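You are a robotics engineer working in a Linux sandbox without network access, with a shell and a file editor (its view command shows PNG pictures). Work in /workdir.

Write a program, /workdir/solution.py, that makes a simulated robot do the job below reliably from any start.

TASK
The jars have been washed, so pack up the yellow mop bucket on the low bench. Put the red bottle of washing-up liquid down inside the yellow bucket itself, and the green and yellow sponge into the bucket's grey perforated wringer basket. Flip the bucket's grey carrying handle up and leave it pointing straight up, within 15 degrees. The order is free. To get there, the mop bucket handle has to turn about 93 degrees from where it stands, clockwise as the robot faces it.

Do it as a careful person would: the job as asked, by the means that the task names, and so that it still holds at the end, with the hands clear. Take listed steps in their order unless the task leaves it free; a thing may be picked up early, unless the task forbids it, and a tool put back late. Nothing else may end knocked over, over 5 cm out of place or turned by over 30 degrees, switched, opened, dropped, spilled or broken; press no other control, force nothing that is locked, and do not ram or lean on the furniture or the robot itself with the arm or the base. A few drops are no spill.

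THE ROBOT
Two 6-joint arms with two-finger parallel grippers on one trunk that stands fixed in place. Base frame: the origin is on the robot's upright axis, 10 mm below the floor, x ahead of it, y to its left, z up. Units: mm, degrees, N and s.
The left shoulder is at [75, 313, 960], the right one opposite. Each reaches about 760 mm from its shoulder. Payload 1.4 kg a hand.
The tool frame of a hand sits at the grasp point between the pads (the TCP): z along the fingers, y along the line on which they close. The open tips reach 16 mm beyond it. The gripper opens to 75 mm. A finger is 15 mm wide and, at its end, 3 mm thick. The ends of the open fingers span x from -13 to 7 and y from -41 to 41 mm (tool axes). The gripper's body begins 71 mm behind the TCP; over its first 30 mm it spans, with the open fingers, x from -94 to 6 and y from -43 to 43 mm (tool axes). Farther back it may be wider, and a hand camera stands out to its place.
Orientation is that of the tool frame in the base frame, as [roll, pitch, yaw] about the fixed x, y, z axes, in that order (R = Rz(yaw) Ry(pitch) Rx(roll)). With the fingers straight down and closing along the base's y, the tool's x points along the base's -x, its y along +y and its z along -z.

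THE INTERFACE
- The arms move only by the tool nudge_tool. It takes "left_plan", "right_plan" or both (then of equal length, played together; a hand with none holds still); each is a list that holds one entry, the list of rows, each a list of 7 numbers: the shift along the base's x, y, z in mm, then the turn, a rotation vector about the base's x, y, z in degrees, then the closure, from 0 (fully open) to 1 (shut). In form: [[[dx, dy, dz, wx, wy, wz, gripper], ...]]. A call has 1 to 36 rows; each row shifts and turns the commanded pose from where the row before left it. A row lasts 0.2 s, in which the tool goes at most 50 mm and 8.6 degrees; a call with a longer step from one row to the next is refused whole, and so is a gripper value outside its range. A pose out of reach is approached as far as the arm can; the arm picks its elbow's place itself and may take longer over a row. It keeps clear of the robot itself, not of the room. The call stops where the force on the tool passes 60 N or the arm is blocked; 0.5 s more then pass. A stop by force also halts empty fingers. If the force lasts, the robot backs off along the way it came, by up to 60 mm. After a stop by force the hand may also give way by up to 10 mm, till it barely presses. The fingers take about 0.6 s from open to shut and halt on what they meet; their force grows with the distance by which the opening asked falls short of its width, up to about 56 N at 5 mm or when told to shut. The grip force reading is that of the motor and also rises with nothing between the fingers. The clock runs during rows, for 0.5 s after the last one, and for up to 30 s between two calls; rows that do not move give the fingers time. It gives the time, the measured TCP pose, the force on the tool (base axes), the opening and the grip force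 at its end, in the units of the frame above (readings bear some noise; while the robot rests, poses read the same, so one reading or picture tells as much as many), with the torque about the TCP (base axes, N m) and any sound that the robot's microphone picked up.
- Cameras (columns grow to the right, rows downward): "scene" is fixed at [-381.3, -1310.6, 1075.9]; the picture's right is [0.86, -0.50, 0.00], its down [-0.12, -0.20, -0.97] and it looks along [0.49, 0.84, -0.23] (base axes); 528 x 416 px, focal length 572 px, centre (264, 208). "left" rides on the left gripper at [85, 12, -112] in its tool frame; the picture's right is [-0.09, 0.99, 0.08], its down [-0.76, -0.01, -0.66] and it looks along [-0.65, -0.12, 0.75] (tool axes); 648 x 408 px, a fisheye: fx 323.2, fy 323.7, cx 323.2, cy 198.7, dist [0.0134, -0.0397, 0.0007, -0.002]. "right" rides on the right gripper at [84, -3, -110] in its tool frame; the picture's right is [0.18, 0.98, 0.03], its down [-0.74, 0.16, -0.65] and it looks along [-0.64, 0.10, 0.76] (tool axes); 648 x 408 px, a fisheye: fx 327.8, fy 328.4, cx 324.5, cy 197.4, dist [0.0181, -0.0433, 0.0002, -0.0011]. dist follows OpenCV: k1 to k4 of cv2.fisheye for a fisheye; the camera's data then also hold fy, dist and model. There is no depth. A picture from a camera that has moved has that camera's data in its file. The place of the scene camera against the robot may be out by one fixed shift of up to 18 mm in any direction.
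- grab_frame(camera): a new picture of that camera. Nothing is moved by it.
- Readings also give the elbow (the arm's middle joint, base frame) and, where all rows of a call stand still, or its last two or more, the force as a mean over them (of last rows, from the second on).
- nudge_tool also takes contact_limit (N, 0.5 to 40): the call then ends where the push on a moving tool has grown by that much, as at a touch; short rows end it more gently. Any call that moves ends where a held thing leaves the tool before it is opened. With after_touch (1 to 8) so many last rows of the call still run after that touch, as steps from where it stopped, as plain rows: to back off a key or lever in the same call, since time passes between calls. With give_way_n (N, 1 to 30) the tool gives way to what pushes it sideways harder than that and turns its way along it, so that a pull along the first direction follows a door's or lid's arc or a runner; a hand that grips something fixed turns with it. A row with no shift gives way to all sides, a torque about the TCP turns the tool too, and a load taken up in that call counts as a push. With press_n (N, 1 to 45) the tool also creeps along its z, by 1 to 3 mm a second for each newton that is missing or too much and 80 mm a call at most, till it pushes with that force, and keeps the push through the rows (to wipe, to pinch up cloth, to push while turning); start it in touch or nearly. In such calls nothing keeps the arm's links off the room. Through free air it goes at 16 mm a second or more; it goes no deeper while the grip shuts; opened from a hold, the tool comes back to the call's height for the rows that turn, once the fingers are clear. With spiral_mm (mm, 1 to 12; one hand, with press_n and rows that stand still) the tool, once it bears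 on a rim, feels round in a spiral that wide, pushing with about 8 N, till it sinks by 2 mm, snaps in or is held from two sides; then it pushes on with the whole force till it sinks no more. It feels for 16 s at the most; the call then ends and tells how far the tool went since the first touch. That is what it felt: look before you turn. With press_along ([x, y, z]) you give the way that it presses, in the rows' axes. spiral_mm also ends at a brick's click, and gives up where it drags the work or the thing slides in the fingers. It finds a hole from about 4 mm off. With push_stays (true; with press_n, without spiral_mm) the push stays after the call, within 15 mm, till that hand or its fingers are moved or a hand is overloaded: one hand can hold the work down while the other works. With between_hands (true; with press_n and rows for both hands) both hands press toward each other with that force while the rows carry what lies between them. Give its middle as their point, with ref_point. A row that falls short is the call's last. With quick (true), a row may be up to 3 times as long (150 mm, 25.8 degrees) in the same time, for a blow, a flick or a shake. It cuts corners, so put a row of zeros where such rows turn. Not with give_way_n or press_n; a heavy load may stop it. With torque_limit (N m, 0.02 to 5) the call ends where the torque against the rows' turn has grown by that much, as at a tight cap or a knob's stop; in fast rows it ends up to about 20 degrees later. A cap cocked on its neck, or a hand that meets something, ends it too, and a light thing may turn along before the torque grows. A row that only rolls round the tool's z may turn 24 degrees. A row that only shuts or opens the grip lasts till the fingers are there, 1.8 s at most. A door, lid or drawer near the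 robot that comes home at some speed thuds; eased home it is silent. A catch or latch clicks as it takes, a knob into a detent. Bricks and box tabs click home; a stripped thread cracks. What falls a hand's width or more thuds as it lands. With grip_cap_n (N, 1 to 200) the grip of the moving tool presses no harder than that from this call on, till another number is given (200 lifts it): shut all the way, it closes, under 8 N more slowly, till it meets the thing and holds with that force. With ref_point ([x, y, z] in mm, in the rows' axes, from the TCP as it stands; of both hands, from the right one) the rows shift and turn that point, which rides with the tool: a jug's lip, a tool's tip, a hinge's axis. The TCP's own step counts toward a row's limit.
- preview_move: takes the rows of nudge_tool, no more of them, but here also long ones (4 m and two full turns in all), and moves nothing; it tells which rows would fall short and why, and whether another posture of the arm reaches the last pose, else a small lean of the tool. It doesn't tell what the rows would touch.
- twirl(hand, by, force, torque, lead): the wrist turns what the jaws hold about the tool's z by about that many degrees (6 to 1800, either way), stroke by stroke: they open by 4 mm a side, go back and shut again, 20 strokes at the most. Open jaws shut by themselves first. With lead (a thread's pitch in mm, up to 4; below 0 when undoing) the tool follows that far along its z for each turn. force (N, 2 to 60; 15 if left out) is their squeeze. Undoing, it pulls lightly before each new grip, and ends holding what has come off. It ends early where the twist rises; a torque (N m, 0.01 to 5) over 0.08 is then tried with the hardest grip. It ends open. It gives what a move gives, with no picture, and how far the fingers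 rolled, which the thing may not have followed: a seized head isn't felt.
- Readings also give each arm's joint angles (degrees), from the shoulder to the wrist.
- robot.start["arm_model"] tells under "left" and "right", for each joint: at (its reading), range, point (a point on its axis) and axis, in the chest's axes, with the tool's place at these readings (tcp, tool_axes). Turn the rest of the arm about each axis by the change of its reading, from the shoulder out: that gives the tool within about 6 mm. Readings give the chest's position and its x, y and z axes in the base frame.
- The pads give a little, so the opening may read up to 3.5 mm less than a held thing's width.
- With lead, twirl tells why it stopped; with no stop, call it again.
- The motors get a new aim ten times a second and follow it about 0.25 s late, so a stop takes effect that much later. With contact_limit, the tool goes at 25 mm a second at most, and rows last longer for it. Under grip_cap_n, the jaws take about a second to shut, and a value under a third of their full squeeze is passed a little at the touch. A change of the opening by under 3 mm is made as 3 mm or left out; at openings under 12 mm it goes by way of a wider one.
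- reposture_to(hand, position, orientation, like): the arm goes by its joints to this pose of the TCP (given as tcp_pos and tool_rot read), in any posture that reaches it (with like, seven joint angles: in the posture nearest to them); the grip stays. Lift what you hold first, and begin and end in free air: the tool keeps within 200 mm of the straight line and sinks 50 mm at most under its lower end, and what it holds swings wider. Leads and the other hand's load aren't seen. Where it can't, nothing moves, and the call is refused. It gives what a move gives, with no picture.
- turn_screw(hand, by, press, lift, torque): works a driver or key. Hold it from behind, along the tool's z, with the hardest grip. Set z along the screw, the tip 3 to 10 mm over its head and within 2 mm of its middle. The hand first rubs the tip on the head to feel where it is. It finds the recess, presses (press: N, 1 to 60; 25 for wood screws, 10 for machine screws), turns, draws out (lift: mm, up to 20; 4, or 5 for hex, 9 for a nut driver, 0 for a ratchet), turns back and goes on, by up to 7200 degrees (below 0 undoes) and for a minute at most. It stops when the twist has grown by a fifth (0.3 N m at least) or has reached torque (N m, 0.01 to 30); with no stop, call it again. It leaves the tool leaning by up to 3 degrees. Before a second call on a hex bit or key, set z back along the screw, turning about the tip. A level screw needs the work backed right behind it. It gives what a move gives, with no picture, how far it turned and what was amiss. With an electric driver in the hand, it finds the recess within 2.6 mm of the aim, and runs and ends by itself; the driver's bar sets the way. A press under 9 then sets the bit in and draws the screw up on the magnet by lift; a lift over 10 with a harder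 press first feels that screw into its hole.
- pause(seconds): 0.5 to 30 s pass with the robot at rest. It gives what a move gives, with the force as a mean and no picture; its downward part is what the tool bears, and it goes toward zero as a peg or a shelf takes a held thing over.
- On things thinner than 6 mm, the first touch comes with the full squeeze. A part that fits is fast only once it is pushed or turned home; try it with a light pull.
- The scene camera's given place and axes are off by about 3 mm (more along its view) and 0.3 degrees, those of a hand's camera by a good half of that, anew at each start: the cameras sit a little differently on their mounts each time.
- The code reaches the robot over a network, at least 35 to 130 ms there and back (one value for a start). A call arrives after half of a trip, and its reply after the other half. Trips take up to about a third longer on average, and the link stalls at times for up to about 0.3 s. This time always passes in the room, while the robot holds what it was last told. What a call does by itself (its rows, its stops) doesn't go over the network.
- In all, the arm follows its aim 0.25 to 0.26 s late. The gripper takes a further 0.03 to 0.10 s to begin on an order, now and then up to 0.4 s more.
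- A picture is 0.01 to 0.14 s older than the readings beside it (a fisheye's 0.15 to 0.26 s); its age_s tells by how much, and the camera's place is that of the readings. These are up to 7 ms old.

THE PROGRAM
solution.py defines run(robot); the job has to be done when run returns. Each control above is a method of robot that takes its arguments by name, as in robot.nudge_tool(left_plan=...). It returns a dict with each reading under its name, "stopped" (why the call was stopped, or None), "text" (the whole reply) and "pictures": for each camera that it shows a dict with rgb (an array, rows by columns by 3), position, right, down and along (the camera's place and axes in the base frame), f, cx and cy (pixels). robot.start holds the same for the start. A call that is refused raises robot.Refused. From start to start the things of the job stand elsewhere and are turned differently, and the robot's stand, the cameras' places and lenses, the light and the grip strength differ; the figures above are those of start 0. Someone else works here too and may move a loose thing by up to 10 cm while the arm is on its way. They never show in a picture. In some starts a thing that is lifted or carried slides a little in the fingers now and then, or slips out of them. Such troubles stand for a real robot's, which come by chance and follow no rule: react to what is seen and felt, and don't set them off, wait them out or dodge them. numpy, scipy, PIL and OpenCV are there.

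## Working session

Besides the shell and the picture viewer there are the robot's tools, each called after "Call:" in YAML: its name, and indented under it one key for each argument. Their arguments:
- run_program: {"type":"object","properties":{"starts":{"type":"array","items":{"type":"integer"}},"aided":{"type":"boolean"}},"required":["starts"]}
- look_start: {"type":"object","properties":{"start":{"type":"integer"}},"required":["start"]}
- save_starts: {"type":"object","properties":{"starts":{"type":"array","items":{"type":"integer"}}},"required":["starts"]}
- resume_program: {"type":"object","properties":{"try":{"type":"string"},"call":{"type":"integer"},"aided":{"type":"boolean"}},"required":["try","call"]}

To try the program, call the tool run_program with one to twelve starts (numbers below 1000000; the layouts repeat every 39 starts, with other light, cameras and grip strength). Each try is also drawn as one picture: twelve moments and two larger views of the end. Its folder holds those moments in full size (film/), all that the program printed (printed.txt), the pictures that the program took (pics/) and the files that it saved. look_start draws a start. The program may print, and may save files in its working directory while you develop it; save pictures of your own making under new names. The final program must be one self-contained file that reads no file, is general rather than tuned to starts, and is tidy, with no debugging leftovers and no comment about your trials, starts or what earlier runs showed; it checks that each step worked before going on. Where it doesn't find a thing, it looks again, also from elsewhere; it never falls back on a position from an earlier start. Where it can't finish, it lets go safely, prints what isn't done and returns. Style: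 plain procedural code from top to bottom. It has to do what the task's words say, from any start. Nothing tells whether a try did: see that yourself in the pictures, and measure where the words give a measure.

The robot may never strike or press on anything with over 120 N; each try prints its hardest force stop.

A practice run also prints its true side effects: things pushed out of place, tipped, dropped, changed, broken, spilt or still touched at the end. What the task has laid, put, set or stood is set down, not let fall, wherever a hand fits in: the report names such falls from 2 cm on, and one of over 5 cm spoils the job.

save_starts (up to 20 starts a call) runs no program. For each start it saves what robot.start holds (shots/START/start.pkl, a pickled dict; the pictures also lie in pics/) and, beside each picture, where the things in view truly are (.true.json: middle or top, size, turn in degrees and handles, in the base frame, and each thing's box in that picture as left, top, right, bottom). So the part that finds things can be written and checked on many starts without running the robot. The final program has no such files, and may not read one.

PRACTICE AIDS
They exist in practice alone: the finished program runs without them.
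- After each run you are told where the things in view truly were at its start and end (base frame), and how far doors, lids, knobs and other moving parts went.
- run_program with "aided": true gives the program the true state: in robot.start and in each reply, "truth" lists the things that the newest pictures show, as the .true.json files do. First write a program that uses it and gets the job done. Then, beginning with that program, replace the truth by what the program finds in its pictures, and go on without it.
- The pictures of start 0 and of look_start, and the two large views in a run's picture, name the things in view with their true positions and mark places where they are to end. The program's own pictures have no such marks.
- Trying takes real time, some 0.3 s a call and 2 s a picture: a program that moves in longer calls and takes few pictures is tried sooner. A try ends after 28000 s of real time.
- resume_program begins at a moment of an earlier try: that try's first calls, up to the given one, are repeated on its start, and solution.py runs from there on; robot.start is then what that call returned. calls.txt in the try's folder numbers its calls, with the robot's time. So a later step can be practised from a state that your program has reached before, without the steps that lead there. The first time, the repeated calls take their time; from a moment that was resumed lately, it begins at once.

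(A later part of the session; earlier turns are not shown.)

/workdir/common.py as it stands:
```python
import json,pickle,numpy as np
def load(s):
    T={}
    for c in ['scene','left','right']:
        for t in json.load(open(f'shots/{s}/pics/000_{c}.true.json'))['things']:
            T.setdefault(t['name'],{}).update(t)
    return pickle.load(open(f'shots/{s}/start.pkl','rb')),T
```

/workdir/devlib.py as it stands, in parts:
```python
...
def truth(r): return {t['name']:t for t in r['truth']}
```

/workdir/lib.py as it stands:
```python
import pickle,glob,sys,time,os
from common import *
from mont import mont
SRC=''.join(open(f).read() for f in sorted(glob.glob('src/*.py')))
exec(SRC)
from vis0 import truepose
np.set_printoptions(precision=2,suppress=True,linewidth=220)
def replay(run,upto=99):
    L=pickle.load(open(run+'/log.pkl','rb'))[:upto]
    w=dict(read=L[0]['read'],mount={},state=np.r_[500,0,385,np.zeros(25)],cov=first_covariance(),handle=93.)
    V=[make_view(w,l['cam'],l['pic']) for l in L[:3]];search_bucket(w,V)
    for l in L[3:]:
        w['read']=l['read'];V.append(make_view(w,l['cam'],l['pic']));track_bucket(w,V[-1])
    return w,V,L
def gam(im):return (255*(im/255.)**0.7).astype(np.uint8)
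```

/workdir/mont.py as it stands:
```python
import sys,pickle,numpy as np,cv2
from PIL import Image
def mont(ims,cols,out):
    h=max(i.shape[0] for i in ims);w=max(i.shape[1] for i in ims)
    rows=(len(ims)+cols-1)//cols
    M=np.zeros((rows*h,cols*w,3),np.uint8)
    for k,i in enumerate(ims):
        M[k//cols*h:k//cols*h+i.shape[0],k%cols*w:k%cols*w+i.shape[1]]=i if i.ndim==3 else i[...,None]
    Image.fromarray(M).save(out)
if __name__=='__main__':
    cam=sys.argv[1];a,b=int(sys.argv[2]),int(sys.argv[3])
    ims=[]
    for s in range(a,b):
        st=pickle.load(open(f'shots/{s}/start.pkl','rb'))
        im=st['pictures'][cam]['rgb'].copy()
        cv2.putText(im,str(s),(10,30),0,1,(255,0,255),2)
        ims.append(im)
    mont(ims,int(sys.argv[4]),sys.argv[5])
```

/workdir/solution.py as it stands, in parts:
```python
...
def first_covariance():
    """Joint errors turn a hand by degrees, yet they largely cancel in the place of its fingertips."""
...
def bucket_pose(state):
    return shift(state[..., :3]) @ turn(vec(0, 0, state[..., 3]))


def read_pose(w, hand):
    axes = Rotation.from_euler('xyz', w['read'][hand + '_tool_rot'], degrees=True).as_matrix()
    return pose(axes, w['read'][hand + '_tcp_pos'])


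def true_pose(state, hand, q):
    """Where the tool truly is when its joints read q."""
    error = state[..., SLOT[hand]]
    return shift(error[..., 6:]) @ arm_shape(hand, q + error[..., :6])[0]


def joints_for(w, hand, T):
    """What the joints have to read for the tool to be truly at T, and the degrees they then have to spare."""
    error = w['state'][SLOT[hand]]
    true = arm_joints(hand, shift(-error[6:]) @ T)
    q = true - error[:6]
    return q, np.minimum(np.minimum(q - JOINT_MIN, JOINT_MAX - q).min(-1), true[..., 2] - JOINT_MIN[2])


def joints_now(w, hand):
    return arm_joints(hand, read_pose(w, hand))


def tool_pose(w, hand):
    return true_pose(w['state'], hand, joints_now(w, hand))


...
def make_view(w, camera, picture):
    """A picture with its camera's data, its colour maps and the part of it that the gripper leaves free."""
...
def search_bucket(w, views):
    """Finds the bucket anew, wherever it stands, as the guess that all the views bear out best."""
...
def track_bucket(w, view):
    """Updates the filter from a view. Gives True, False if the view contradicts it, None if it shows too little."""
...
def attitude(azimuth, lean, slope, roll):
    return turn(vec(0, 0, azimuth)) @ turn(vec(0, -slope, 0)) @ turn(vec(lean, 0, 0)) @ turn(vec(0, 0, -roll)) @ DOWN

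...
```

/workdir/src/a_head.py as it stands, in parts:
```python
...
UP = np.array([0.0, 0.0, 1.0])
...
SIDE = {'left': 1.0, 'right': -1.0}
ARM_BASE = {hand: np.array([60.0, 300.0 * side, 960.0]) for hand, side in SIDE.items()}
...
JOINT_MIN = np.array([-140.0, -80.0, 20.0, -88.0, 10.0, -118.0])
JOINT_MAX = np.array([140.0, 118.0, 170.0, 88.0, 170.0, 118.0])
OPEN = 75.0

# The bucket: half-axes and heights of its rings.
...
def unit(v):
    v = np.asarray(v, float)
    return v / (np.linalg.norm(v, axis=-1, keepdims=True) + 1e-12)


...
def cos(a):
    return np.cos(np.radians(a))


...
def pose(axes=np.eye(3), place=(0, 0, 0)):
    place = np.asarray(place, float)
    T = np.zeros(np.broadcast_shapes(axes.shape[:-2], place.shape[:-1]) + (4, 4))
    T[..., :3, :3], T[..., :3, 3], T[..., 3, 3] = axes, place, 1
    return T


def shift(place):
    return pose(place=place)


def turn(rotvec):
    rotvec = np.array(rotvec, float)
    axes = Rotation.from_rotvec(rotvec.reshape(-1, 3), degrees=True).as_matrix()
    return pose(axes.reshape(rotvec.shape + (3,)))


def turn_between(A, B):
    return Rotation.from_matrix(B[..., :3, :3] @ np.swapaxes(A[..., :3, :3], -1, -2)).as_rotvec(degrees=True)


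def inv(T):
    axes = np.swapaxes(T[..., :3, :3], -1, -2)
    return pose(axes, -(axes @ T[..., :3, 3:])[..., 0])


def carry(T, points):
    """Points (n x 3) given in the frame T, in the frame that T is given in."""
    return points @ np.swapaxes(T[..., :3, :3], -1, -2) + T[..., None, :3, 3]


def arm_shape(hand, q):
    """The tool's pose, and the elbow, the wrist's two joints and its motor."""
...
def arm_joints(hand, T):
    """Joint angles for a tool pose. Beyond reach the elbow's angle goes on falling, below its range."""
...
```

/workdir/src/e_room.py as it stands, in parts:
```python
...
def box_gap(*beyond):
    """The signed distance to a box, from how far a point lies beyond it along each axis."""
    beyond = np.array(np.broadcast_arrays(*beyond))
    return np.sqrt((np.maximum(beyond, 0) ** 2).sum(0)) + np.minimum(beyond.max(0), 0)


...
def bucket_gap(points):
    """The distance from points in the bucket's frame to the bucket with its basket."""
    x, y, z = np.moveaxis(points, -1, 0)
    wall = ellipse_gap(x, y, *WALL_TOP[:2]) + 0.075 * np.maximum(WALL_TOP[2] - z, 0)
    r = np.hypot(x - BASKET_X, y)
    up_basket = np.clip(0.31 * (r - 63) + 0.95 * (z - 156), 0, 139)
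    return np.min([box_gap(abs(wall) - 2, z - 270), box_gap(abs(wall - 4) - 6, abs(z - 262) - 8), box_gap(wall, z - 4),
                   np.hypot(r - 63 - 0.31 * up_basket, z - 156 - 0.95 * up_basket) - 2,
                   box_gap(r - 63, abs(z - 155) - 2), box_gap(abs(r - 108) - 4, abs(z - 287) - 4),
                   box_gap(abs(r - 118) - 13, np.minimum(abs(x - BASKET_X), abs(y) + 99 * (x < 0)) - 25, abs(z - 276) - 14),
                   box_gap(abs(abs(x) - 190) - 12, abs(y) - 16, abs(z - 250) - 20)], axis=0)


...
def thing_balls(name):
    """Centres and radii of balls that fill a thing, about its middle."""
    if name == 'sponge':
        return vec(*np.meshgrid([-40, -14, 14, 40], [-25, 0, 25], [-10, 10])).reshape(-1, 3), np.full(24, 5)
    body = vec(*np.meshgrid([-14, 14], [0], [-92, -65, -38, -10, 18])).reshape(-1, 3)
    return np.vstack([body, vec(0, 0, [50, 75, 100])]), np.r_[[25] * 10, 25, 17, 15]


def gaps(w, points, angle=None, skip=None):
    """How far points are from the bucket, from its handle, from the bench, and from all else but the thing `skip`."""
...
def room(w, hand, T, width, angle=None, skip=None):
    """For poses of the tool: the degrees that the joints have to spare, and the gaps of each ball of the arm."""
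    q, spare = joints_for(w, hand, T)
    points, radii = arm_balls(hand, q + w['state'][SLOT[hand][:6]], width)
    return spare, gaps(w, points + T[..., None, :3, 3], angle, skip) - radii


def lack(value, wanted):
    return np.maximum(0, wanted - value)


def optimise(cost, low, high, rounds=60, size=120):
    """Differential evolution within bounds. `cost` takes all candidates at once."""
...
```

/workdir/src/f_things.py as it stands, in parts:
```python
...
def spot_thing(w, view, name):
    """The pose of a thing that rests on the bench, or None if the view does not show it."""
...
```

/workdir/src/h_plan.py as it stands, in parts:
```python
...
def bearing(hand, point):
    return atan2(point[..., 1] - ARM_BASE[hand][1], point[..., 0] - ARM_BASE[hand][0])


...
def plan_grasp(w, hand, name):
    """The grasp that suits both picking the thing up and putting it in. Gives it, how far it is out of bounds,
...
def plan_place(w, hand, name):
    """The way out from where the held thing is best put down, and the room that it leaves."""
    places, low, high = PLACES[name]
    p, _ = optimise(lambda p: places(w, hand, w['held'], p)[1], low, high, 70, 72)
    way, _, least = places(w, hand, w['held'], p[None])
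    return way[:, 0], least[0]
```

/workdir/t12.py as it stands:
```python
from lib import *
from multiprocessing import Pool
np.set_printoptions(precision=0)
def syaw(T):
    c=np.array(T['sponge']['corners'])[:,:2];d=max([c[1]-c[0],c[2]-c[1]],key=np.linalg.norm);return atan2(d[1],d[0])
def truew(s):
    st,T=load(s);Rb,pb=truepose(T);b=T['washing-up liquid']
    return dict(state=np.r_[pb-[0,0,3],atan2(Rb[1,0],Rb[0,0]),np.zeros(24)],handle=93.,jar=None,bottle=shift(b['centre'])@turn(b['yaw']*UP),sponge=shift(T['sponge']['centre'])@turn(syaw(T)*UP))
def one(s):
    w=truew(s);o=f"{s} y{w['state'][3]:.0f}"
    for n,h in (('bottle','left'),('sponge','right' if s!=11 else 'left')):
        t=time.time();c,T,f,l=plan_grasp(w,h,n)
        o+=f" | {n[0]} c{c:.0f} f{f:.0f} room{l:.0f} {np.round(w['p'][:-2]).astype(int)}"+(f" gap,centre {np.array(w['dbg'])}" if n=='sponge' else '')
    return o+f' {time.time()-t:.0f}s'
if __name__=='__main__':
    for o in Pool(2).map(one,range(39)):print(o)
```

```bash
cd /workdir && export OMP_NUM_THREADS=1 OPENBLAS_NUM_THREADS=1 && python - <<'E'
s=open('src/e_room.py').read()
s=s.replace(", box_gap(wall, z - 4),",",")
open('src/e_room.py','w').write(s)
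s=open('src/a_head.py').read()
s=s.replace("""OPEN = 75.0
""","""STIFFNESS = np.array([80.0, 80.0, 80.0, 10.0, 10.0, 10.0])  # N m / rad
FRICTION = np.array([0.15, 0.85, 0.45, 0.4, 0.3, 0.25])  # how far a joint stays behind its order
OPEN = 75.0
""")
open('src/a_head.py','w').write(s)
E
cat > src/g_move.py <<'E'


# ---------------------------------------------------------------- moving an arm
# A step that goes wrong raises RuntimeError; run() then frees the hand, looks again and has another go.

def look(robot, w, camera):
    """A new picture. It also updates the filter, and finds the bucket again if that has been moved."""
    view = make_view(w, camera, robot.grab_frame(camera=camera)['pictures'][camera])
    if track_bucket(w, view) is False:
        print('LOST', camera, search_bucket(w, [view, make_view(w, 'scene', robot.grab_frame(camera='scene')['pictures']['scene'])]))
    return view


def sag(w, hand, q):
    """The degrees by which the joints give for each newton that the held thing weighs."""
    heights = (arm_shape(hand, q[..., None, :] + 0.1 * np.eye(7, 6))[0] @ w['held'])[..., 2, 3] / 1000
    return np.degrees((heights[..., 6:] - heights[..., :6]) / np.radians(0.1) / STIFFNESS)


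def send(robot, w, hand, aims, **options):
    """Plays commanded poses as rows."""
    arm = w[hand]
    aims = np.array([arm['aim'], *aims])
    rows = np.c_[np.diff(aims[:, :3, 3], axis=0), turn_between(aims[:-1], aims[1:]), [arm['grip']] * (len(aims) - 1)]
    for i in range(0, len(rows), 36):
        w['read'].update(robot.nudge_tool(**{hand + '_plan': [rows[i:i + 36].tolist()]}, **options))
        if w['read']['stopped']:
            arm.update(aim=read_pose(w, hand), goal=joints_now(w, hand), lead=np.zeros(6), trim=np.zeros(6), weight=0.0)
            raise RuntimeError(w['read']['stopped'])
    arm['aim'] = aims[-1]


def follow(robot, w, hand, goals, speed, weight=None):
    """Takes the joints through these readings, easing in and out, with orders that allow for friction and load."""
    arm = w[hand]
    orders = [arm_joints(hand, arm['aim'])]
    fine = np.vstack([np.linspace(a, b, 13)[1:] for a, b in zip([arm['goal'], *goals], goals)])
    for q, load in zip(fine, np.linspace(arm['weight'], arm['weight'] if weight is None else weight, len(fine))):
        arm.update(lead=np.clip(arm['lead'] + 2 * (q - arm['goal']), -FRICTION, FRICTION), goal=q, weight=load)
        orders.append(q + arm['lead'] + arm['trim'] - (load * sag(w, hand, q) if load else 0))
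    orders = np.clip(orders, JOINT_MIN - [0, 0, 4, 0, 0, 0], JOINT_MAX)
    poses = arm_shape(hand, orders)[0]
    steps = np.maximum(np.linalg.norm(np.diff(poses[:, :3, 3], axis=0), axis=1),
                       5 * np.linalg.norm(turn_between(poses[:-1], poses[1:]), axis=1))
    way = np.r_[0, np.cumsum(steps + 1e-6)]
    eased = way[-1] * (1 - cos(np.linspace(0, 180, int(8 * way[-1] / speed) + 3)[1:])) / 2
    send(robot, w, hand, arm_shape(hand, np.column_stack([np.interp(eased, way, joint) for joint in orders.T]))[0])


def slide(robot, w, hand, T, speed=90, weight=None):
    """Moves the tool straight to a pose, or as near as the arm reaches."""
    start, s = true_pose(w['state'], hand, w[hand]['goal']), np.linspace(0, 1, 9)[1:, None]
    line = pose((turn(s * turn_between(start, T)) @ start)[:, :3, :3], start[:3, 3] + s * (T - start)[:3, 3])
    follow(robot, w, hand, np.clip(joints_for(w, hand, line)[0], JOINT_MIN - [0, 0, 3, 0, 0, 0], JOINT_MAX), speed, weight)


def lag(w, hand):
    """How far the tool is from where it was sent."""
    return (read_pose(w, hand) - arm_shape(hand, w[hand]['goal'])[0])[:3, 3]


def settle(robot, w, hand):
    """In free air, trims the orders till the tool is where it was sent."""
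    arm = w[hand]
    for _ in range(4):
        if np.linalg.norm(lag(w, hand)) < 2:
            break
        arm['trim'] = np.clip(arm['trim'] + arm['goal'] - joints_now(w, hand), -4, 4)
        follow(robot, w, hand, [arm['goal']], 60)


def set_grip(robot, w, hand, width, force=200):
    w[hand]['grip'] = 1 - width / OPEN
    send(robot, w, hand, [w[hand]['aim']], grip_cap_n=force)


def travel(robot, w, hand, goal, carried=None):
    """Takes the joints to a goal through free air, by a detour if something is in the way."""
    start, width = w[hand]['goal'], w['read'][hand + '_width']

    def least_gap(q):
        T = true_pose(w['state'], hand, q)
        least = room(w, hand, T, width, skip=carried)[1].min(-1)
        if carried:
            points, radii = thing_balls(carried)
            least = np.minimum(least, (gaps(w, carry(T @ w['held'], points), skip=carried) - radii).min(-1))
        return least, T[..., :3, 3]

    end_gaps, ends = least_gap(np.array([start, goal]))

    def cost(via):
        q = np.concatenate([np.linspace(a, b, 9)[1:] for a, b in ((start, via[:, :6]), (via[:, :6], via[:, 6:]), (via[:, 6:], goal))])
        least, tips = least_gap(q)
        wanted = (end_gaps[:, None, None] - 3 + 0.25 * np.linalg.norm(tips[:, :, None] - ends, axis=-1)).min(-1)
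        strides = np.diff(q, axis=0, prepend=np.broadcast_to(start, q[:1].shape)) * [1, 1, 0.8, 0.5, 0.4, 0.25]
        return lack(least, np.minimum(wanted, 45)).sum((0, 1)), np.sqrt((strides ** 2).sum((0, 2)))

    via = np.linspace(start, goal, 4)[1:3]
    if cost(via.reshape(1, 12))[0][0] > 0:
        low, high = (np.clip(via + side * np.array([25, 55, 45, 45, 25, 30]), JOINT_MIN + 5, JOINT_MAX - 5).ravel() for side in (-1, 1))
        via = optimise(lambda p: sum(cost(p)), low, high, 40, 48)[0].reshape(2, 6)
        print('VIA', cost(via.reshape(1, 12)))
    w[hand]['trim'] = np.zeros(6)
    follow(robot, w, hand, [*via, goal], 200)
E
cat > e7.py <<'E'

def begin(robot):
    w = dict(read=dict(robot.start), mount={}, state=np.r_[500, 0, 385, np.zeros(25)], cov=first_covariance(), handle=93., jar=None, bottle=None, sponge=None, held=pose())
    for h in SIDE:
        w[h] = dict(aim=read_pose(w, h), goal=joints_now(w, h), lead=np.zeros(6), trim=np.zeros(6), weight=0.0, grip=0.0)
    V = [make_view(w, c, p) for c, p in robot.start['pictures'].items()]
    print(search_bucket(w, V), w['state'][:4])
    return w

def rep(w, h, tag=''):
    r = w['read']
    print(tag, 't', r['t'], 'lag', lag(w, h), 'dq', joints_now(w, h) - w[h]['goal'], 'at', tool_pose(w, h)[:3, 3], 'w', r[h + '_width'], r[h + '_grasp_force'])

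def lookout(w, hand, target):
    d = target - ARM_BASE[hand]; r = np.clip(np.hypot(*d[:2]) - 190, 230, 400)
    return joints_for(w, hand, shift([*(ARM_BASE[hand][:2] + r * unit(d[:2])), w['state'][2] + 520]) @ attitude(bearing(hand, target), 0, 0, 0))[0]

TN = {'bottle': 'washing-up liquid', 'sponge': 'sponge'}
def do(robot, w, h, n):
    c = w['state'][:3]; left = np.cross(UP, unit(c * [1, 1, 0]))
    travel(robot, w, h, lookout(w, h, c + 280 * SIDE[h] * left)); v = look(robot, w, h)
    w[n] = spot_thing(w, v, n)
    if 'jar lid' in robot.truth: w['jar'] = robot.truth['jar lid']['centre']
    c, T, f, l = plan_grasp(w, h, n); print(n, c, f, l, w['p'])
    travel(robot, w, h, np.clip(joints_for(w, h, T @ shift([0, 0, -110]))[0], JOINT_MIN, JOINT_MAX))
    for back in (50, 0):
        rep(w, h); S = spot_thing(w, look(robot, w, h), n); print('seen', S[:3, 3] - robot.truth[TN[n]]['centre'], w['share'])
        T = shift(S[:3, 3] - w[n][:3, 3]) @ T; w[n] = S
        slide(robot, w, h, T @ shift([0, 0, -back])); rep(w, h); settle(robot, w, h)
    look(robot, w, h); rep(w, h, 'at grasp')
    set_grip(robot, w, h, 0, 200 if n == 'bottle' else 15); rep(w, h, 'shut')
    w['held'] = inv(tool_pose(w, h)) @ w[n]; look(robot, w, h)
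    slide(robot, w, h, shift(40 * UP) @ T, 60, 9.5 if n == 'bottle' else 0); rep(w, h, 'lift')
    look(robot, w, h); print(robot.truth[TN[n]], (tool_pose(w, h) @ w['held'])[:3, 3])
    if n == 'bottle':
        g = sag(w, h, w[h]['goal']); print('sag', g * 10)
        W = 9.5 + (joints_now(w, h) - w[h]['goal']) @ (g / FRICTION ** 2) / (g @ (g / FRICTION ** 2)); print('W', W)
        follow(robot, w, h, [w[h]['goal']], 60, W); rep(w, h, 'weighed')
    way, l = plan_place(w, h, n); print('room', l, w.get('dbg'))
    travel(robot, w, h, joints_for(w, h, way[-1])[0], n); rep(w, h, 'over')
    way = inv(bucket_pose(w['state'])) @ way
    for k in (-2, -4, 1):
        settle(robot, w, h); look(robot, w, h); print('   ', robot.truth[TN[n]]['centre'], (tool_pose(w, h) @ w['held'])[:3, 3], robot.truth['mop bucket handle']['pivot'])
        slide(robot, w, h, bucket_pose(w['state']) @ way[k]); rep(w, h, f'way {k}')
    settle(robot, w, h)
    slide(robot, w, h, shift(-3 * UP) @ bucket_pose(w['state']) @ way[0], 30); rep(w, h, 'down')
    follow(robot, w, h, [w[h]['goal']], 60, 0); rep(w, h, 'unloaded')
    look(robot, w, h); print(robot.truth[TN[n]], robot.truth['mop bucket handle']['pivot'])
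    set_grip(robot, w, h, 44 if n == 'bottle' else 70); rep(w, h, 'open')
    look(robot, w, h); print(robot.truth[TN[n]])
    w[h]['trim'] = np.zeros(6)
    slide(robot, w, h, bucket_pose(w['state']) @ way[-1]); look(robot, w, h)
    if n == 'bottle': w[n] = None
    travel(robot, w, h, np.array([35 * SIDE[h], -10, 95, 70, 90, 0.]))

def run(robot):
    w = begin(robot)
    travel(robot, w, 'right', np.array([-35, -10, 95, 70, 90, 0.]))
    do(robot, w, 'left', 'bottle'); do(robot, w, 'right', 'sponge')
E
cat > mk.sh <<'E'
cat src/*.py $1 dev.py > solution.py
E
sh mk.sh e7.py; sed -i "s/(('bottle','left'),('sponge','right' if s!=11 else 'left'))/[(('bottle','left'),('sponge','right' if s!=11 else 'left'))[int(sys.argv[1])]]/" t12.py; python t12.py 0
```

```text
0 y164 | b c82 f0 room-7 [-53  60 -50   4   9] 1s
1 y-178 | b c80 f0 room-7 [-34  60 -50   5  21] 1s
2 y1 | b c11 f0 room15 [ -12   30 -104    0   26] 1s
3 y-165 | b c14 f0 room13 [  14   28 -106  -28   33] 1s
4 y170 | b c37 f0 room4 [  25   43 -116  -28   13] 1s
5 y-178 | b c24 f0 room8 [ -45   40 -115  -14   10] 1s
6 y2 | b c13 f0 room14 [-90  36 -96   6   2] 1s
7 y24 | b c10 f0 room15 [  -3   30 -104    0   56] 1s
8 y-8 | b c10 f0 room15 [   6   30 -104   -1   35] 1s
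9 y6 | b c11 f0 room14 [  1  36 -96   6  24] 1s
10 y-169 | b c15 f0 room11 [ -44   36 -115  -15   25] 1s
11 y-123 | b c5 f0 room20 [ -52   20 -104    0   32] 1s
12 y179 | b c27 f0 room6 [  31   42 -118  -16   18] 1s
13 y3 | b c11 f0 room14 [-36  36 -95   7  20] 1s
14 y-175 | b c80 f0 room-7 [-14  60 -50   4  24] 1s
15 y-9 | b c11 f0 room15 [ -50   30 -104    0   33] 1s
16 y-169 | b c9 f0 room16 [ -21   24 -105  -23   36] 1s
17 y-172 | b c80 f0 room-7 [ 15  60 -50   1  18] 1s
18 y-87 | b c10 f0 room15 [ -36   11 -111  -12   16] 1s
19 y-6 | b c10 f0 room15 [   0   30 -104    0   27] 1s
20 y-12 | b c11 f0 room14 [-45  36 -96   6   8] 1s
21 y-16 | b c10 f0 room15 [ -14   30 -104    1    2] 1s
22 y0 | b c10 f0 room15 [   0   30 -104    0   23] 1s
23 y1 | b c11 f0 room15 [ -22   30 -104    0   42] 1s
24 y-3 | b c10 f0 room15 [  -5   30 -104    0   45] 1s
25 y-165 | b c12 f0 room13 [  51   28 -107  -26   28] 1s
26 y-4 | b c10 f0 room15 [  11   11 -111   12  -70] 1s
27 y-99 | b c11 f0 room14 [  0  35 -96  -6 -63] 1s
28 y-88 | b c11 f0 room14 [  1  35 -96  -6 -56] 1s
29 y-160 | b c54 f0 room-0 [-28  47 -92 -20 -34] 1s
30 y-151 | b c54 f0 room-0 [ -9  47 -91 -20 -25] 1s
31 y9 | b c11 f0 room14 [-17  35 -96   6  24] 1s
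32 y-8 | b c12 f0 room14 [-58  35 -96   6   8] 1s
33 y-86 | b c11 f0 room14 [  1  35 -96  -6 -60] 1s
34 y74 | b c13 f0 room13 [ -61   22 -109   10   35] 1s
35 y89 | b c16 f0 room10 [ -56   31 -102   11   38] 1s
36 y-158 | b c14 f0 room11 [ -37   31 -108  -29   41] 1s
37 y-80 | b c11 f0 room14 [ -5  35 -96  -6 -52] 1s
38 y12 | b c10 f0 room15 [ -27   30 -104    0   47] 1s
```

Call:
run_program:
  starts: [32,23,28]
  aided: true

```text
start 32: the program ran to its end; ended at 121 s after 65 calls; force stops 0; side effects: none; picture: runs/011_start32/film.png
truly, at the start (base frame, mm): washing-up liquid middle [611.0, 265.0, 500.0], turned 139.0 degrees; sponge middle [385.0, -214.0, 404.0]; mop bucket top [644.0, 37.0, 545.0], turned -8.0 degrees; mop bucket handle middle [568.0, -46.0, 629.0], turned to 93.0 degrees (shut 93.0, open -93.0)
truly, at the end (base frame, mm): washing-up liquid middle [483.0, 63.0, 504.0], turned -167.0 degrees; sponge middle [643.0, 45.0, 561.0]; mop bucket top [644.0, 37.0, 545.0], turned -8.0 degrees; mop bucket handle middle [568.0, -46.0, 629.0], turned to 93.0 degrees (shut 93.0, open -93.0); jar lid middle [466.0, -570.0, 805.0], turned -104.0 degrees
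truly, parts that move: mop bucket handle turns from 93 (shut) to -93 (open) degrees: 93 at the start, 93 to 93 on the way, 93 at the end
.1  -1.2 -22.6  -4.8   0.   -4.7  45.9  19.2  -0.   -0.1]
VIA (array([0.]), array([12.8]))
 t 71.9 lag [ 1.2 -0.4 -1.1] dq [-0.1  0.3 -0.5  0.1  0.  -0.1] at [ 409.6 -200.6  528.1] w 74.9 0.1
seen [-9.9  1.9  5. ] 0.934201867053575
 t 74.0 lag [ 2.   0.4 -0.2] dq [-0.1  0.1 -0.2 -0.2 -0.1  0. ] at [ 404.8 -198.4  469.7] w 74.9 0.0
 t 76.9 lag [-0.2  1.1 -0.2] dq [ 0.2  0.1 -0.2  0.1 -0.   0.1] at [ 402.6 -197.7  469.8] w 74.9 0.1
seen [-11.4   0.4   5. ] 0.9381795509845984
 t 78.9 lag [-2.5 -0.5  1.8] dq [ 0.1 -0.4  0.4  0.5  0.1  0.1] at [ 397.6 -200.5  421.9] w 74.9 0.0
at grasp t 80.0 lag [-0.1 -0.2 -0.4] dq [ 0.   0.3 -0.6  0.5  0.1  0.1] at [ 399.9 -200.2  419.7] w 74.9 0.1
shut t 84.9 lag [ 1.1 -0.2 -0.2] dq [-0.   0.4 -1.1  0.9  0.1  0. ] at [ 401.1 -200.2  419.9] w 29.3 8.7
lift t 87.6 lag [-0.6  0.8 -0.1] dq [ 0.2  0.  -0.1  0.2  0.1  0.2] at [ 399.4 -199.3  460. ] w 18.6 6.7
{'name': 'sponge', 'centre': [382.0, -212.0, 435.0], 'corners': [[433.0, -215.0, 434.0], [410.0, -171.0, 435.0], [329.0, -205.0, 423.0], [359.0, -260.0, 425.0]], 'top_z': 455.0} [ 372.  -212.7  449.1]
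room 9.1579420948928 (np.float64(0.0), np.float64(29.27954490155158))
VIA (array([0.]), array([11.4]))
over t 96.2 lag [-1.2 -1.3 -0.1] dq [-0.  -0.4  0.6  0.   0.1  0.1] at [626.6  25.3 789. ] w 4.9 9.6
    [636.0, 39.0, 738.0] [616.9  16.5 759.3] [580.0, 46.0, 634.0]
way -2 t 98.2 lag [ 0.6 -2.2  0.3] dq [-0.2  0.1 -0.4  0.8 -0.1 -0.2] at [628.   27.4 724.4] w 4.9 9.6
    [637.0, 45.0, 673.0] [619.   21.7 693.5] [580.0, 46.0, 634.0]
way -4 t 101.3 lag [-0.3  0.3 -1.5] dq [-0.   0.1  0.2 -0.5 -0.2 -0.1] at [627.1  33.1 657.5] w 4.9 9.2
    [631.0, 48.0, 608.0] [617.6  24.4 627.7] [580.0, 46.0, 634.0]
way 1 t 102.5 lag [2.5 1.2 3.3] dq [ 0.  -0.4  0.6 -1.2  0.2  0.1] at [629.9  34.9 642.1] w 4.9 9.0
down t 107.2 lag [ 8.6  1.9 11.9] dq [-0.2 -1.1  0.8 -1.9  0.1 -0.1] at [636.2  36.4 632.5] w 4.9 9.2
unloaded t 108.2 lag [ 8.6  1.9 11.9] dq [-0.2 -1.1  0.8 -1.9  0.1 -0.1] at [636.2  36.4 632.5] w 4.9 9.1
{'name': 'sponge', 'centre': [633.0, 53.0, 588.0], 'corners': [[671.0, 42.0, 619.0], [661.0, 83.0, 619.0], [592.0, 71.0, 558.0], [606.0, 14.0, 559.0]], 'top_z': 633.0} [580.0, 46.0, 634.0]
open t 109.9 lag [13.3  3.2 18.2] dq [-0.4 -1.  -0.1 -2.2  0.1 -0.1] at [641.   37.7 638.6] w 70.3 0.1
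{'name': 'sponge', 'centre': [643.0, 44.0, 561.0], 'corners': [[695.0, 55.0, 548.0], [653.0, 97.0, 548.0], [590.0, 33.0, 574.0], [633.0, -8.0, 574.0]], 'top_z': 577.0}
calls 65 t 121.5 cpu 11

start 23: the program ran to its end; ended at 74 s after 42 calls; force stops 0; side effects: none; picture: runs/011_start23/film.png
truly, at the start (base frame, mm): washing-up liquid middle [440.0, 278.0, 489.0], turned -169.0 degrees; sponge middle [398.0, -251.0, 393.0]; mop bucket handle middle [546.0, -112.0, 618.0], turned to 93.0 degrees (shut 93.0, open -93.0); jar lid middle [541.0, -500.0, 794.0], turned -98.0 degrees
truly, at the end (base frame, mm): washing-up liquid middle [431.0, -28.0, 493.0], turned -140.0 degrees; sponge middle [398.0, -251.0, 393.0]; mop bucket top [608.0, -19.0, 534.0], turned 1.0 degrees; mop bucket handle middle [545.0, -113.0, 618.0], turned to 93.0 degrees (shut 93.0, open -93.0); jar lid middle [541.0, -500.0, 794.0], turned -98.0 degrees; earthenware jar middle [541.0, -500.0, 582.0], turned -98.0 degrees
truly, parts that move: mop bucket handle turns from 93 (shut) to -93 (open) degrees: 93 at the start, 93 to 93 on the way, 93 at the end
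-0.3 -0.7 -0.1 -0.4] at [442.5 -24.1 904.2] w 30.2 51.9
    [431.0, -19.0, 805.0] [441.3 -17.5 806. ] [544.0, -20.0, 623.0]
way -2 t 38.8 lag [ 1.8  1.5 -1. ] dq [ 0.2  0.1  0.1 -0.3 -0.2  0.3] at [439.1 -17.9 790.8] w 30.2 52.2
    [431.0, -19.0, 703.0] [440.9 -17.6 703.4] [544.0, -20.0, 623.0]
way -4 t 43.1 lag [ 5.5 -1.1  2.8] dq [-0.1 -0.1 -0.2 -0.7 -1.2 -0.3] at [442.2 -20.7 664.6] w 30.2 52.0
    [437.0, -21.0, 574.0] [441.7 -19.5 576.3] [544.0, -20.0, 623.0]
way 1 t 48.5 lag [-3.2  4.6 -2. ] dq [ 0.1 -0.1  0.5  0.4  0.   0.1] at [432.6 -14.6 600.1] w 30.2 52.4
down t 54.7 lag [-0.8 -2.1  4.9] dq [-0.1 -0.9  0.7  0.   0.5 -0.1] at [435.1 -21.4 583.8] w 30.2 52.2
unloaded t 56.9 lag [-2.2 -2.2  3.4] dq [-0.2 -0.7  0.4  0.3  0.4  0.2] at [433.7 -21.4 582.4] w 30.2 52.1
{'name': 'washing-up liquid', 'centre': [437.0, -25.0, 495.0], 'size': [78.0, 50.0, 225.0], 'yaw': -142.0, 'tilt': 4, 'foot_top_z': [380.0, 610.0]} [543.0, -20.0, 623.0]
open t 58.0 lag [-6.1  0.9 -1.9] dq [-0.2 -0.1  0.5  0.5  0.5 -0.1] at [429.8 -18.3 577.1] w 44.1 0.1
{'name': 'washing-up liquid', 'centre': [431.0, -28.0, 493.0], 'size': [78.0, 50.0, 225.0], 'yaw': -140.0, 'tilt': 0, 'foot_top_z': [381.0, 606.0]}
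Traceback (most recent call last):
  File "solution.py", line 884, in run
    try: _run(SPY)
         ~~~~^^^^^
  File "solution.py", line 857, in run
    do(robot, w, 'left', 'bottle'); do(robot, w, 'right', 'sponge')
                                    ~~^^^^^^^^^^^^^^^^^^^^^^^^^^^^^
  File "solution.py", line 822, in do
    c, T, f, l = plan_grasp(w, h, n); print(n, c, f, l, w['p'])
                 ~~~~~~~~~~^^^^^^^^^
  File "solution.py", line 788, in plan_grasp
    p, _ = optimise(lambda p: judge(p)[0], low + place_low, high + place_high, 8 * len(low + place_low), 72)
           ~~~~~~~~^^^^^^^^^^^^^^^^^^^^^^^^^^^^^^^^^^^^^^^^^^^^^^^^^^^^^^^^^^^^^^^^^^^^^^^^^^^^^^^^^^^^^^^^^
  File "solution.py", line 496, in optimise
    costs = cost(crowd)
  File "solution.py", line 788, in <lambda>
    p, _ = optimise(lambda p: judge(p)[0], low + place_low, high + place_high, 8 * len(low + place_low), 72)
                              ~~~~~^^^
  File "solution.py", line 780, in judge
    T, cost = grasps(w, hand, p[:, :len(low)])
              ~~~~~~^^^^^^^^^^^^^^^^^^^^^^^^^^
  File "solution.py", line 764, in sponge_grasps
    top = sponge[:3, 3] + abs(sponge[2, :3]) @ [45, 30, 15] * UP
          ~~~~~~^^^^^^^
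TypeError: 'NoneType' object is not subscriptable

calls 42 t 74.0 cpu 6

start 28: the program ran to its end; ended at 84 s after 46 calls; force stops 0; side effects: none; picture: runs/011_start28/film.png
truly, at the start (base frame, mm): washing-up liquid middle [512.0, 354.0, 501.0], turned -42.0 degrees; mop bucket top [550.0, 137.0, 392.0], turned -88.0 degrees; sponge middle [494.0, -224.0, 405.0]; mop bucket top [556.0, -17.0, 545.0], turned -88.0 degrees; mop bucket handle middle [461.0, 43.0, 629.0], turned to 93.0 degrees (shut 93.0, open -93.0)
truly, at the end (base frame, mm): washing-up liquid middle [538.0, 156.0, 505.0], turned 17.0 degrees; sponge middle [494.0, -224.0, 405.0]; mop bucket top [556.0, -17.0, 545.0], turned -88.0 degrees; mop bucket handle middle [461.0, 43.0, 629.0], turned to 93.0 degrees (shut 93.0, open -93.0); mop bucket middle [554.0, 47.0, 533.0], turned -88.0 degrees; earthenware jar middle [624.0, -562.0, 593.0], turned -56.0 degrees
truly, parts that move: mop bucket handle turns from 93 (shut) to -93 (open) degrees: 93 at the start, 93 to 93 on the way, 93 at the end
.1 -0.2  7.2] dq [ 0.  -1.1  0.3  0.7  0.2 -0.1] at [513.3 358.2 638.6] w 30.0 59.2
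room 13.790298455594378 None
VIA (array([0.]), array([10.6]))
over t 30.1 lag [ 1.2 -0.9  3.4] dq [-0.1 -0.7  0.5 -0.7 -0.1 -0.1] at [537.4 157.1 912.9] w 30.0 59.2
    [537.0, 156.0, 819.0] [537.3 155.9 822.2] [554.0, 47.0, 634.0]
way -2 t 37.8 lag [ -2.5   0.7 -15. ] dq [ 0.   1.9 -0.1 -0.6  0.1  0. ] at [533.5 158.5 790.1] w 30.0 59.1
    [536.0, 157.0, 714.0] [534.3 157.8 714.9] [554.0, 47.0, 634.0]
way -4 t 45.2 lag [ 9.2 -2.7 19.6] dq [-0.  -2.  -0.8  1.3 -0.1  0.1] at [544.5 154.6 694.1] w 29.8 58.5
    [540.0, 155.0, 583.0] [538.4 155.1 586.2] [554.0, 47.0, 634.0]
way 1 t 50.0 lag [-3.9  1.5 -2.9] dq [ 0.   0.1  0.7 -0.2 -0.1 -0. ] at [531.3 158.8 611.7] w 29.8 59.0
down t 54.4 lag [-0.1  0.   3.7] dq [-0.  -0.6  0.4  0.4 -0.1 -0. ] at [534.9 157.4 595.3] w 29.8 59.2
unloaded t 56.3 lag [-0.7  0.2  2.4] dq [ 0.  -0.3 -0.1  0.8 -0.  -0. ] at [534.3 157.6 594. ] w 29.8 59.1
{'name': 'washing-up liquid', 'centre': [538.0, 156.0, 505.0], 'size': [78.0, 50.0, 225.0], 'yaw': 17.0, 'tilt': 0, 'foot_top_z': [392.0, 617.0]} [554.0, 47.0, 634.0]
open t 58.5 lag [-0.1 -0.6  3. ] dq [-0.1 -0.3 -0.2  0.8 -0.  -0. ] at [535.  156.8 594.6] w 43.8 0.0
{'name': 'washing-up liquid', 'centre': [538.0, 156.0, 505.0], 'size': [78.0, 50.0, 225.0], 'yaw': 17.0, 'tilt': 0, 'foot_top_z': [392.0, 617.0]}
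sponge 9.452791382077951 0.0 15.405929415728071 [  0.5 -22.6  13.7   0.    0.3  42.6 -12.   14.2   0.   -3.5  14.8  54.8  -0.   -0.1]
VIA (array([0.]), array([19.8]))
 t 81.4 lag [-5.2 -2.9 -2.2] dq [-0.1  0.3  0.4  0.2 -0.  -0.2] at [ 395.4 -211.5  486.8] w 75.0 0.2
seen [0.5 4.3 1.8] 0.8872619387885318
 t 83.8 lag [-0.9  0.8 -0.9] dq [ 0.3  0.2 -0.2 -0.1  0.2 -0.1] at [ 438.2 -208.5  444. ] w 75.0 0.1
 t 83.8 lag [-0.9  0.8 -0.9] dq [ 0.3  0.2 -0.2 -0.1  0.2 -0.1] at [ 438.2 -208.5  444. ] w 75.0 0.1
Traceback (most recent call last):
  File "solution.py", line 884, in run
    try: _run(SPY)
         ~~~~^^^^^
  File "solution.py", line 857, in run
    do(robot, w, 'left', 'bottle'); do(robot, w, 'right', 'sponge')
                                    ~~^^^^^^^^^^^^^^^^^^^^^^^^^^^^^
  File "solution.py", line 825, in do
    rep(w, h); S = spot_thing(w, look(robot, w, h), n); print('seen', S[:3, 3] - robot.truth[TN[n]]['centre'], w['share'])
                                                                      ~^^^^^^^
TypeError: 'NoneType' object is not subscriptable

calls 46 t 83.8 cpu 8
```

```bash
cd /workdir && export OMP_NUM_THREADS=1 OPENBLAS_NUM_THREADS=1 && head -32 runs/011_start32/printed.txt | cut -c1-220; head -18 runs/011_start23/printed.txt | cut -c1-220;  head -16 runs/011_start28/printed.txt | cut -c1-220; cat > t6.py <<'E'
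from lib import *
ims=[]
for a in sys.argv[2:]:
    r,idx=a.split(':',1);L=pickle.load(open(f'runs/{r}/log.pkl','rb'))
    for i in eval(idx):
        im=gam(L[i]['pic']['rgb']);cv2.putText(im,f"{r} {i%len(L)} {L[i]['cam']} {L[i]['tag']}",(10,400),0,.6,(255,0,255),2);ims.append(im)
mont(ims,int(sys.argv[1]),'v/a.png')
E
python t6.py 3 '011_start23:[-1]' '011_start28:[-2,-1]' '011_start32:[-11,-10,-9,-8,-7,-6]'
```

```text
True [577.9  48.  390.7 352. ]
bottle 11.509522359208319 0.0 14.306554259612696 [-65.6  35.7 -95.3   5.7   6.4  -0.    0. ]
 t 12.9 lag [ 0.4  0.7 -0.2] dq [-0.1 -0.2  0.4 -0.5 -0.4 -0.2] at [580.5 334.8 681.8] w 74.9 0.0
seen [-11.3   7.4   4.9] 0.8872894823131948
 t 15.1 lag [ 0.3  1.6 -0.6] dq [ 0.2  0.4 -0.6  0.4  0.1  0.2] at [588.4 303.4 632.1] w 74.9 0.1
 t 15.1 lag [ 0.3  1.6 -0.6] dq [ 0.2  0.4 -0.6  0.4  0.1  0.2] at [588.4 303.4 632.1] w 74.9 0.1
seen [-11.3  10.1   5.1] 0.8634491126611346
 t 17.2 lag [-0.8  1.6 -0.1] dq [ 0.1 -0.1  0.1  0.2 -0.1 -0.1] at [598.  279.  592.3] w 74.9 0.1
at grasp t 17.2 lag [-0.8  1.6 -0.1] dq [ 0.1 -0.1  0.1  0.2 -0.1 -0.1] at [597.4 279.1 591.1] w 74.9 0.1
shut t 18.5 lag [ 0.1  1.9 -1.9] dq [ 0.2  0.1  0.2 -0.5 -0.1 -0.1] at [598.3 279.3 589.3] w 29.3 53.2
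lift t 22.4 lag [ -9.    2.3 -12. ] dq [ 0.   1.   0.5  0.1 -0.9  0.2] at [589.8 279.7 620.5] w 29.3 52.9
{'name': 'washing-up liquid', 'centre': [593.0, 265.0, 528.0], 'size': [78.0, 50.0, 225.0], 'yaw': 140.0, 'tilt': 2, 'foot_top_z': [414.0, 642.0]} [586.3 277.1 533.8]
sag [ 0.   3.7  1.9  2.3 -3.8 -0.1]
W 11.524418421150706
weighed t 23.7 lag [-5.9  2.  -6.2] dq [ 0.   0.2  0.7  0.  -0.8  0.1] at [590.9 279.7 623.8] w 29.3 52.8
room 12.980756061992082 None
VIA (array([0.]), array([18.6]))
over t 33.1 lag [1.  0.5 1.1] dq [ 0.2 -0.2  0.2 -0.4  0.3  0.2] at [471.1  70.6 909.5] w 27.7 52.5
    [478.0, 68.0, 817.0] [474.   71.6 822.8] [580.0, 46.0, 634.0]
way -2 t 36.2 lag [ 1.5 -1.2  4. ] dq [-0.1 -0.4 -0.3  0.3 -0.1 -0.1] at [474.3  68.8 807.3] w 27.7 52.6
    [482.0, 65.0, 714.0] [477.9  67.4 719.4] [580.0, 46.0, 634.0]
way -4 t 40.5 lag [-1.5  0.  -1.1] dq [-0.1  0.   0.7 -1.   0.1 -0. ] at [475.9  68.8 672.4] w 27.7 52.8
    [484.0, 63.0, 583.0] [479.1  66.3 587.7] [580.0, 46.0, 634.0]
way 1 t 42.6 lag [-1.4  0.4  0.2] dq [ 0.1 -0.2  0.7 -0.7  0.2 -0.1] at [478.1  68.6 613.6] w 27.7 52.7
down t 44.8 lag [ 3.2 -2.5  5.3] dq [ 0.  -0.6  0.5 -1.   0.2 -0.1] at [483.4  65.6 595.6] w 27.7 53.2
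unloaded t 47.9 lag [ 1.3 -2.5  2.6] dq [-0.  -0.3  0.3 -0.7  0.4 -0.1] at [481.5  65.6 592.9] w 27.7 53.5
{'name': 'washing-up liquid', 'centre': [495.0, 60.0, 507.0], 'size': [78.0, 50.0, 225.0], 'yaw': -173.0, 'tilt': 6, 'foot_top_z': [390.0, 623.0]} [580.0, 46.0, 634.0]
open t 49.8 lag [ 1.1 -4.1  3.4] dq [-0.2 -0.4  0.3 -0.8  0.5 -0.1] at [481.3  64.  593.7] w 43.7 0.1
{'name': 'washing-up liquid', 'centre': [483.0, 60.0, 505.0], 'size': [78.0, 50.0, 225.0], 'yaw': -167.0, 'tilt': 2, 'foot_top_z': [392.0, 618.0]}
sponge 20.253880433980928 0.0 9.012800326087959 [  0.   29.7   4.    1.   -1.1  -1.2 -22.6  -4.8   0.   -4.7  45.9  19.2  -0.   -0.1]
VIA (array([0.]), array([12.8]))
 t 71.9 lag [ 1.2 -0.4 -1.1] dq [-0.1  0.3 -0.5  0.1  0.  -0.1] at [ 409.6 -200.6  528.1] w 74.9 0.1
True [548.8 -22.7 375.8   0.9]
bottle 10.356257958564953 0.0 14.735476533570925 [ -22.    30.  -103.3    0.4   41.4   -0.    -0. ]
 t 11.9 lag [-4.1  0.2 -3.2] dq [ 0.1  0.6  0.4 -0.6  0.  -0. ] at [381.5 303.5 670.7] w 75.1 0.0
seen [-2.7  3.8  2.2] 0.9155952299735516
 t 14.2 lag [ 0.2  0.2 -1.3] dq [ 0.1  0.4 -0.1 -0.3  0.1 -0. ] at [412.5 293.7 620.7] w 75.1 0.0
 t 14.2 lag [ 0.2  0.2 -1.3] dq [ 0.1  0.4 -0.1 -0.3  0.1 -0. ] at [412.5 293.7 620.7] w 75.1 0.0
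seen [-5.5  4.4  2.3] 0.9109384898314106
 t 16.2 lag [ 1.7  0.9 -0.1] dq [ 0.1  0.1 -0.1 -0.4  0.  -0.1] at [433.9 284.4 578.7] w 75.1 0.0
at grasp t 16.2 lag [ 1.7  0.9 -0.1] dq [ 0.1  0.1 -0.1 -0.4  0.  -0.1] at [433.6 284.  577.9] w 75.1 0.0
shut t 17.6 lag [ 2.1  0.6 -0.2] dq [ 0.1  0.2 -0.2 -0.4 -0.1 -0.1] at [434.  283.7 577.9] w 30.2 52.0
lift t 20.8 lag [ 4.7 -1.3  4.8] dq [ 0.1 -0.7  0.2 -0.6  0.6 -0.4] at [436.9 282.1 623.6] w 30.2 52.0
{'name': 'washing-up liquid', 'centre': [441.0, 275.0, 533.0], 'size': [78.0, 50.0, 225.0], 'yaw': -169.0, 'tilt': 1, 'foot_top_z': [420.0, 646.0]} [436.1 280.2 536.3]
sag [ 0.   2.5  0.9  4.1 -2.   0.4]
W 7.456341519229813
weighed t 22.1 lag [-0.3 -1.5  3.2] dq [ 0.1 -0.6  0.5 -0.1  0.7 -0.4] at [429.9 282.3 621.1] w 30.2 51.7
room 13.985247636469612 None
VIA (array([0.]), array([18.8]))
over t 33.5 lag [ 3.4 -3.7  7.5] dq [-0.  -0.6 -0.3 -0.7 -0.1 -0.4] at [442.5 -24.1 904.2] w 30.2 51.9
True [556.9  45.9 387.1 272.4]
bottle 11.761360163892528 0.0 14.064890306984722 [ -72.7   16.6 -111.8  -11.7    7.8   -0.    -0. ]
 t 12.8 lag [ 0.6  0.8 -1.1] dq [ 0.1  0.3 -0.3 -0.   0.   0. ] at [493.8 386.9 694.5] w 75.0 0.0
seen [0.1 3.4 2. ] 0.8560878040044124
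 t 15.2 lag [-0.2  0.2 -0.8] dq [ 0.1  0.1  0.  -0.1  0.2 -0.1] at [504.8 373.3 638.3] w 75.0 0.0
 t 15.2 lag [-0.2  0.2 -0.8] dq [ 0.1  0.1  0.  -0.1  0.2 -0.1] at [504.8 373.3 638.3] w 75.0 0.0
seen [1.5 1.8 2.2] 0.8487461074187423
 t 17.4 lag [ 1.   0.1 -0.9] dq [ 0.   0.1  0.1 -0.6  0.1 -0.1] at [513.4 358.4 590.5] w 75.0 0.1
at grasp t 17.4 lag [ 1.   0.1 -0.9] dq [ 0.   0.1  0.1 -0.6  0.1 -0.1] at [513.4 358.4 590.5] w 75.0 0.1
shut t 18.8 lag [ 1.4 -0.  -0.9] dq [ 0.   0.2 -0.1 -0.5  0.1 -0.1] at [513.8 358.3 590.5] w 30.0 59.2
lift t 22.1 lag [7.4 0.9 9.4] dq [ 0.  -1.  -0.6  0.6  0.1 -0.2] at [519.6 359.3 640.8] w 30.0 59.1
{'name': 'washing-up liquid', 'centre': [517.0, 354.0, 549.0], 'size': [78.0, 50.0, 225.0], 'yaw': -42.0, 'tilt': 0, 'foot_top_z': [436.0, 662.0]} [520.3 356.8 553.6]
sag [ 0.   3.1  1.3  0.1 -0.5  0.1]
W 6.0078639556633355
weighed t 23.5 lag [ 1.1 -0.2  7.2] dq [ 0.  -1.1  0.3  0.7  0.2 -0.1] at [513.3 358.2 638.6] w 30.0 59.2
room 13.790298455594378 None
```

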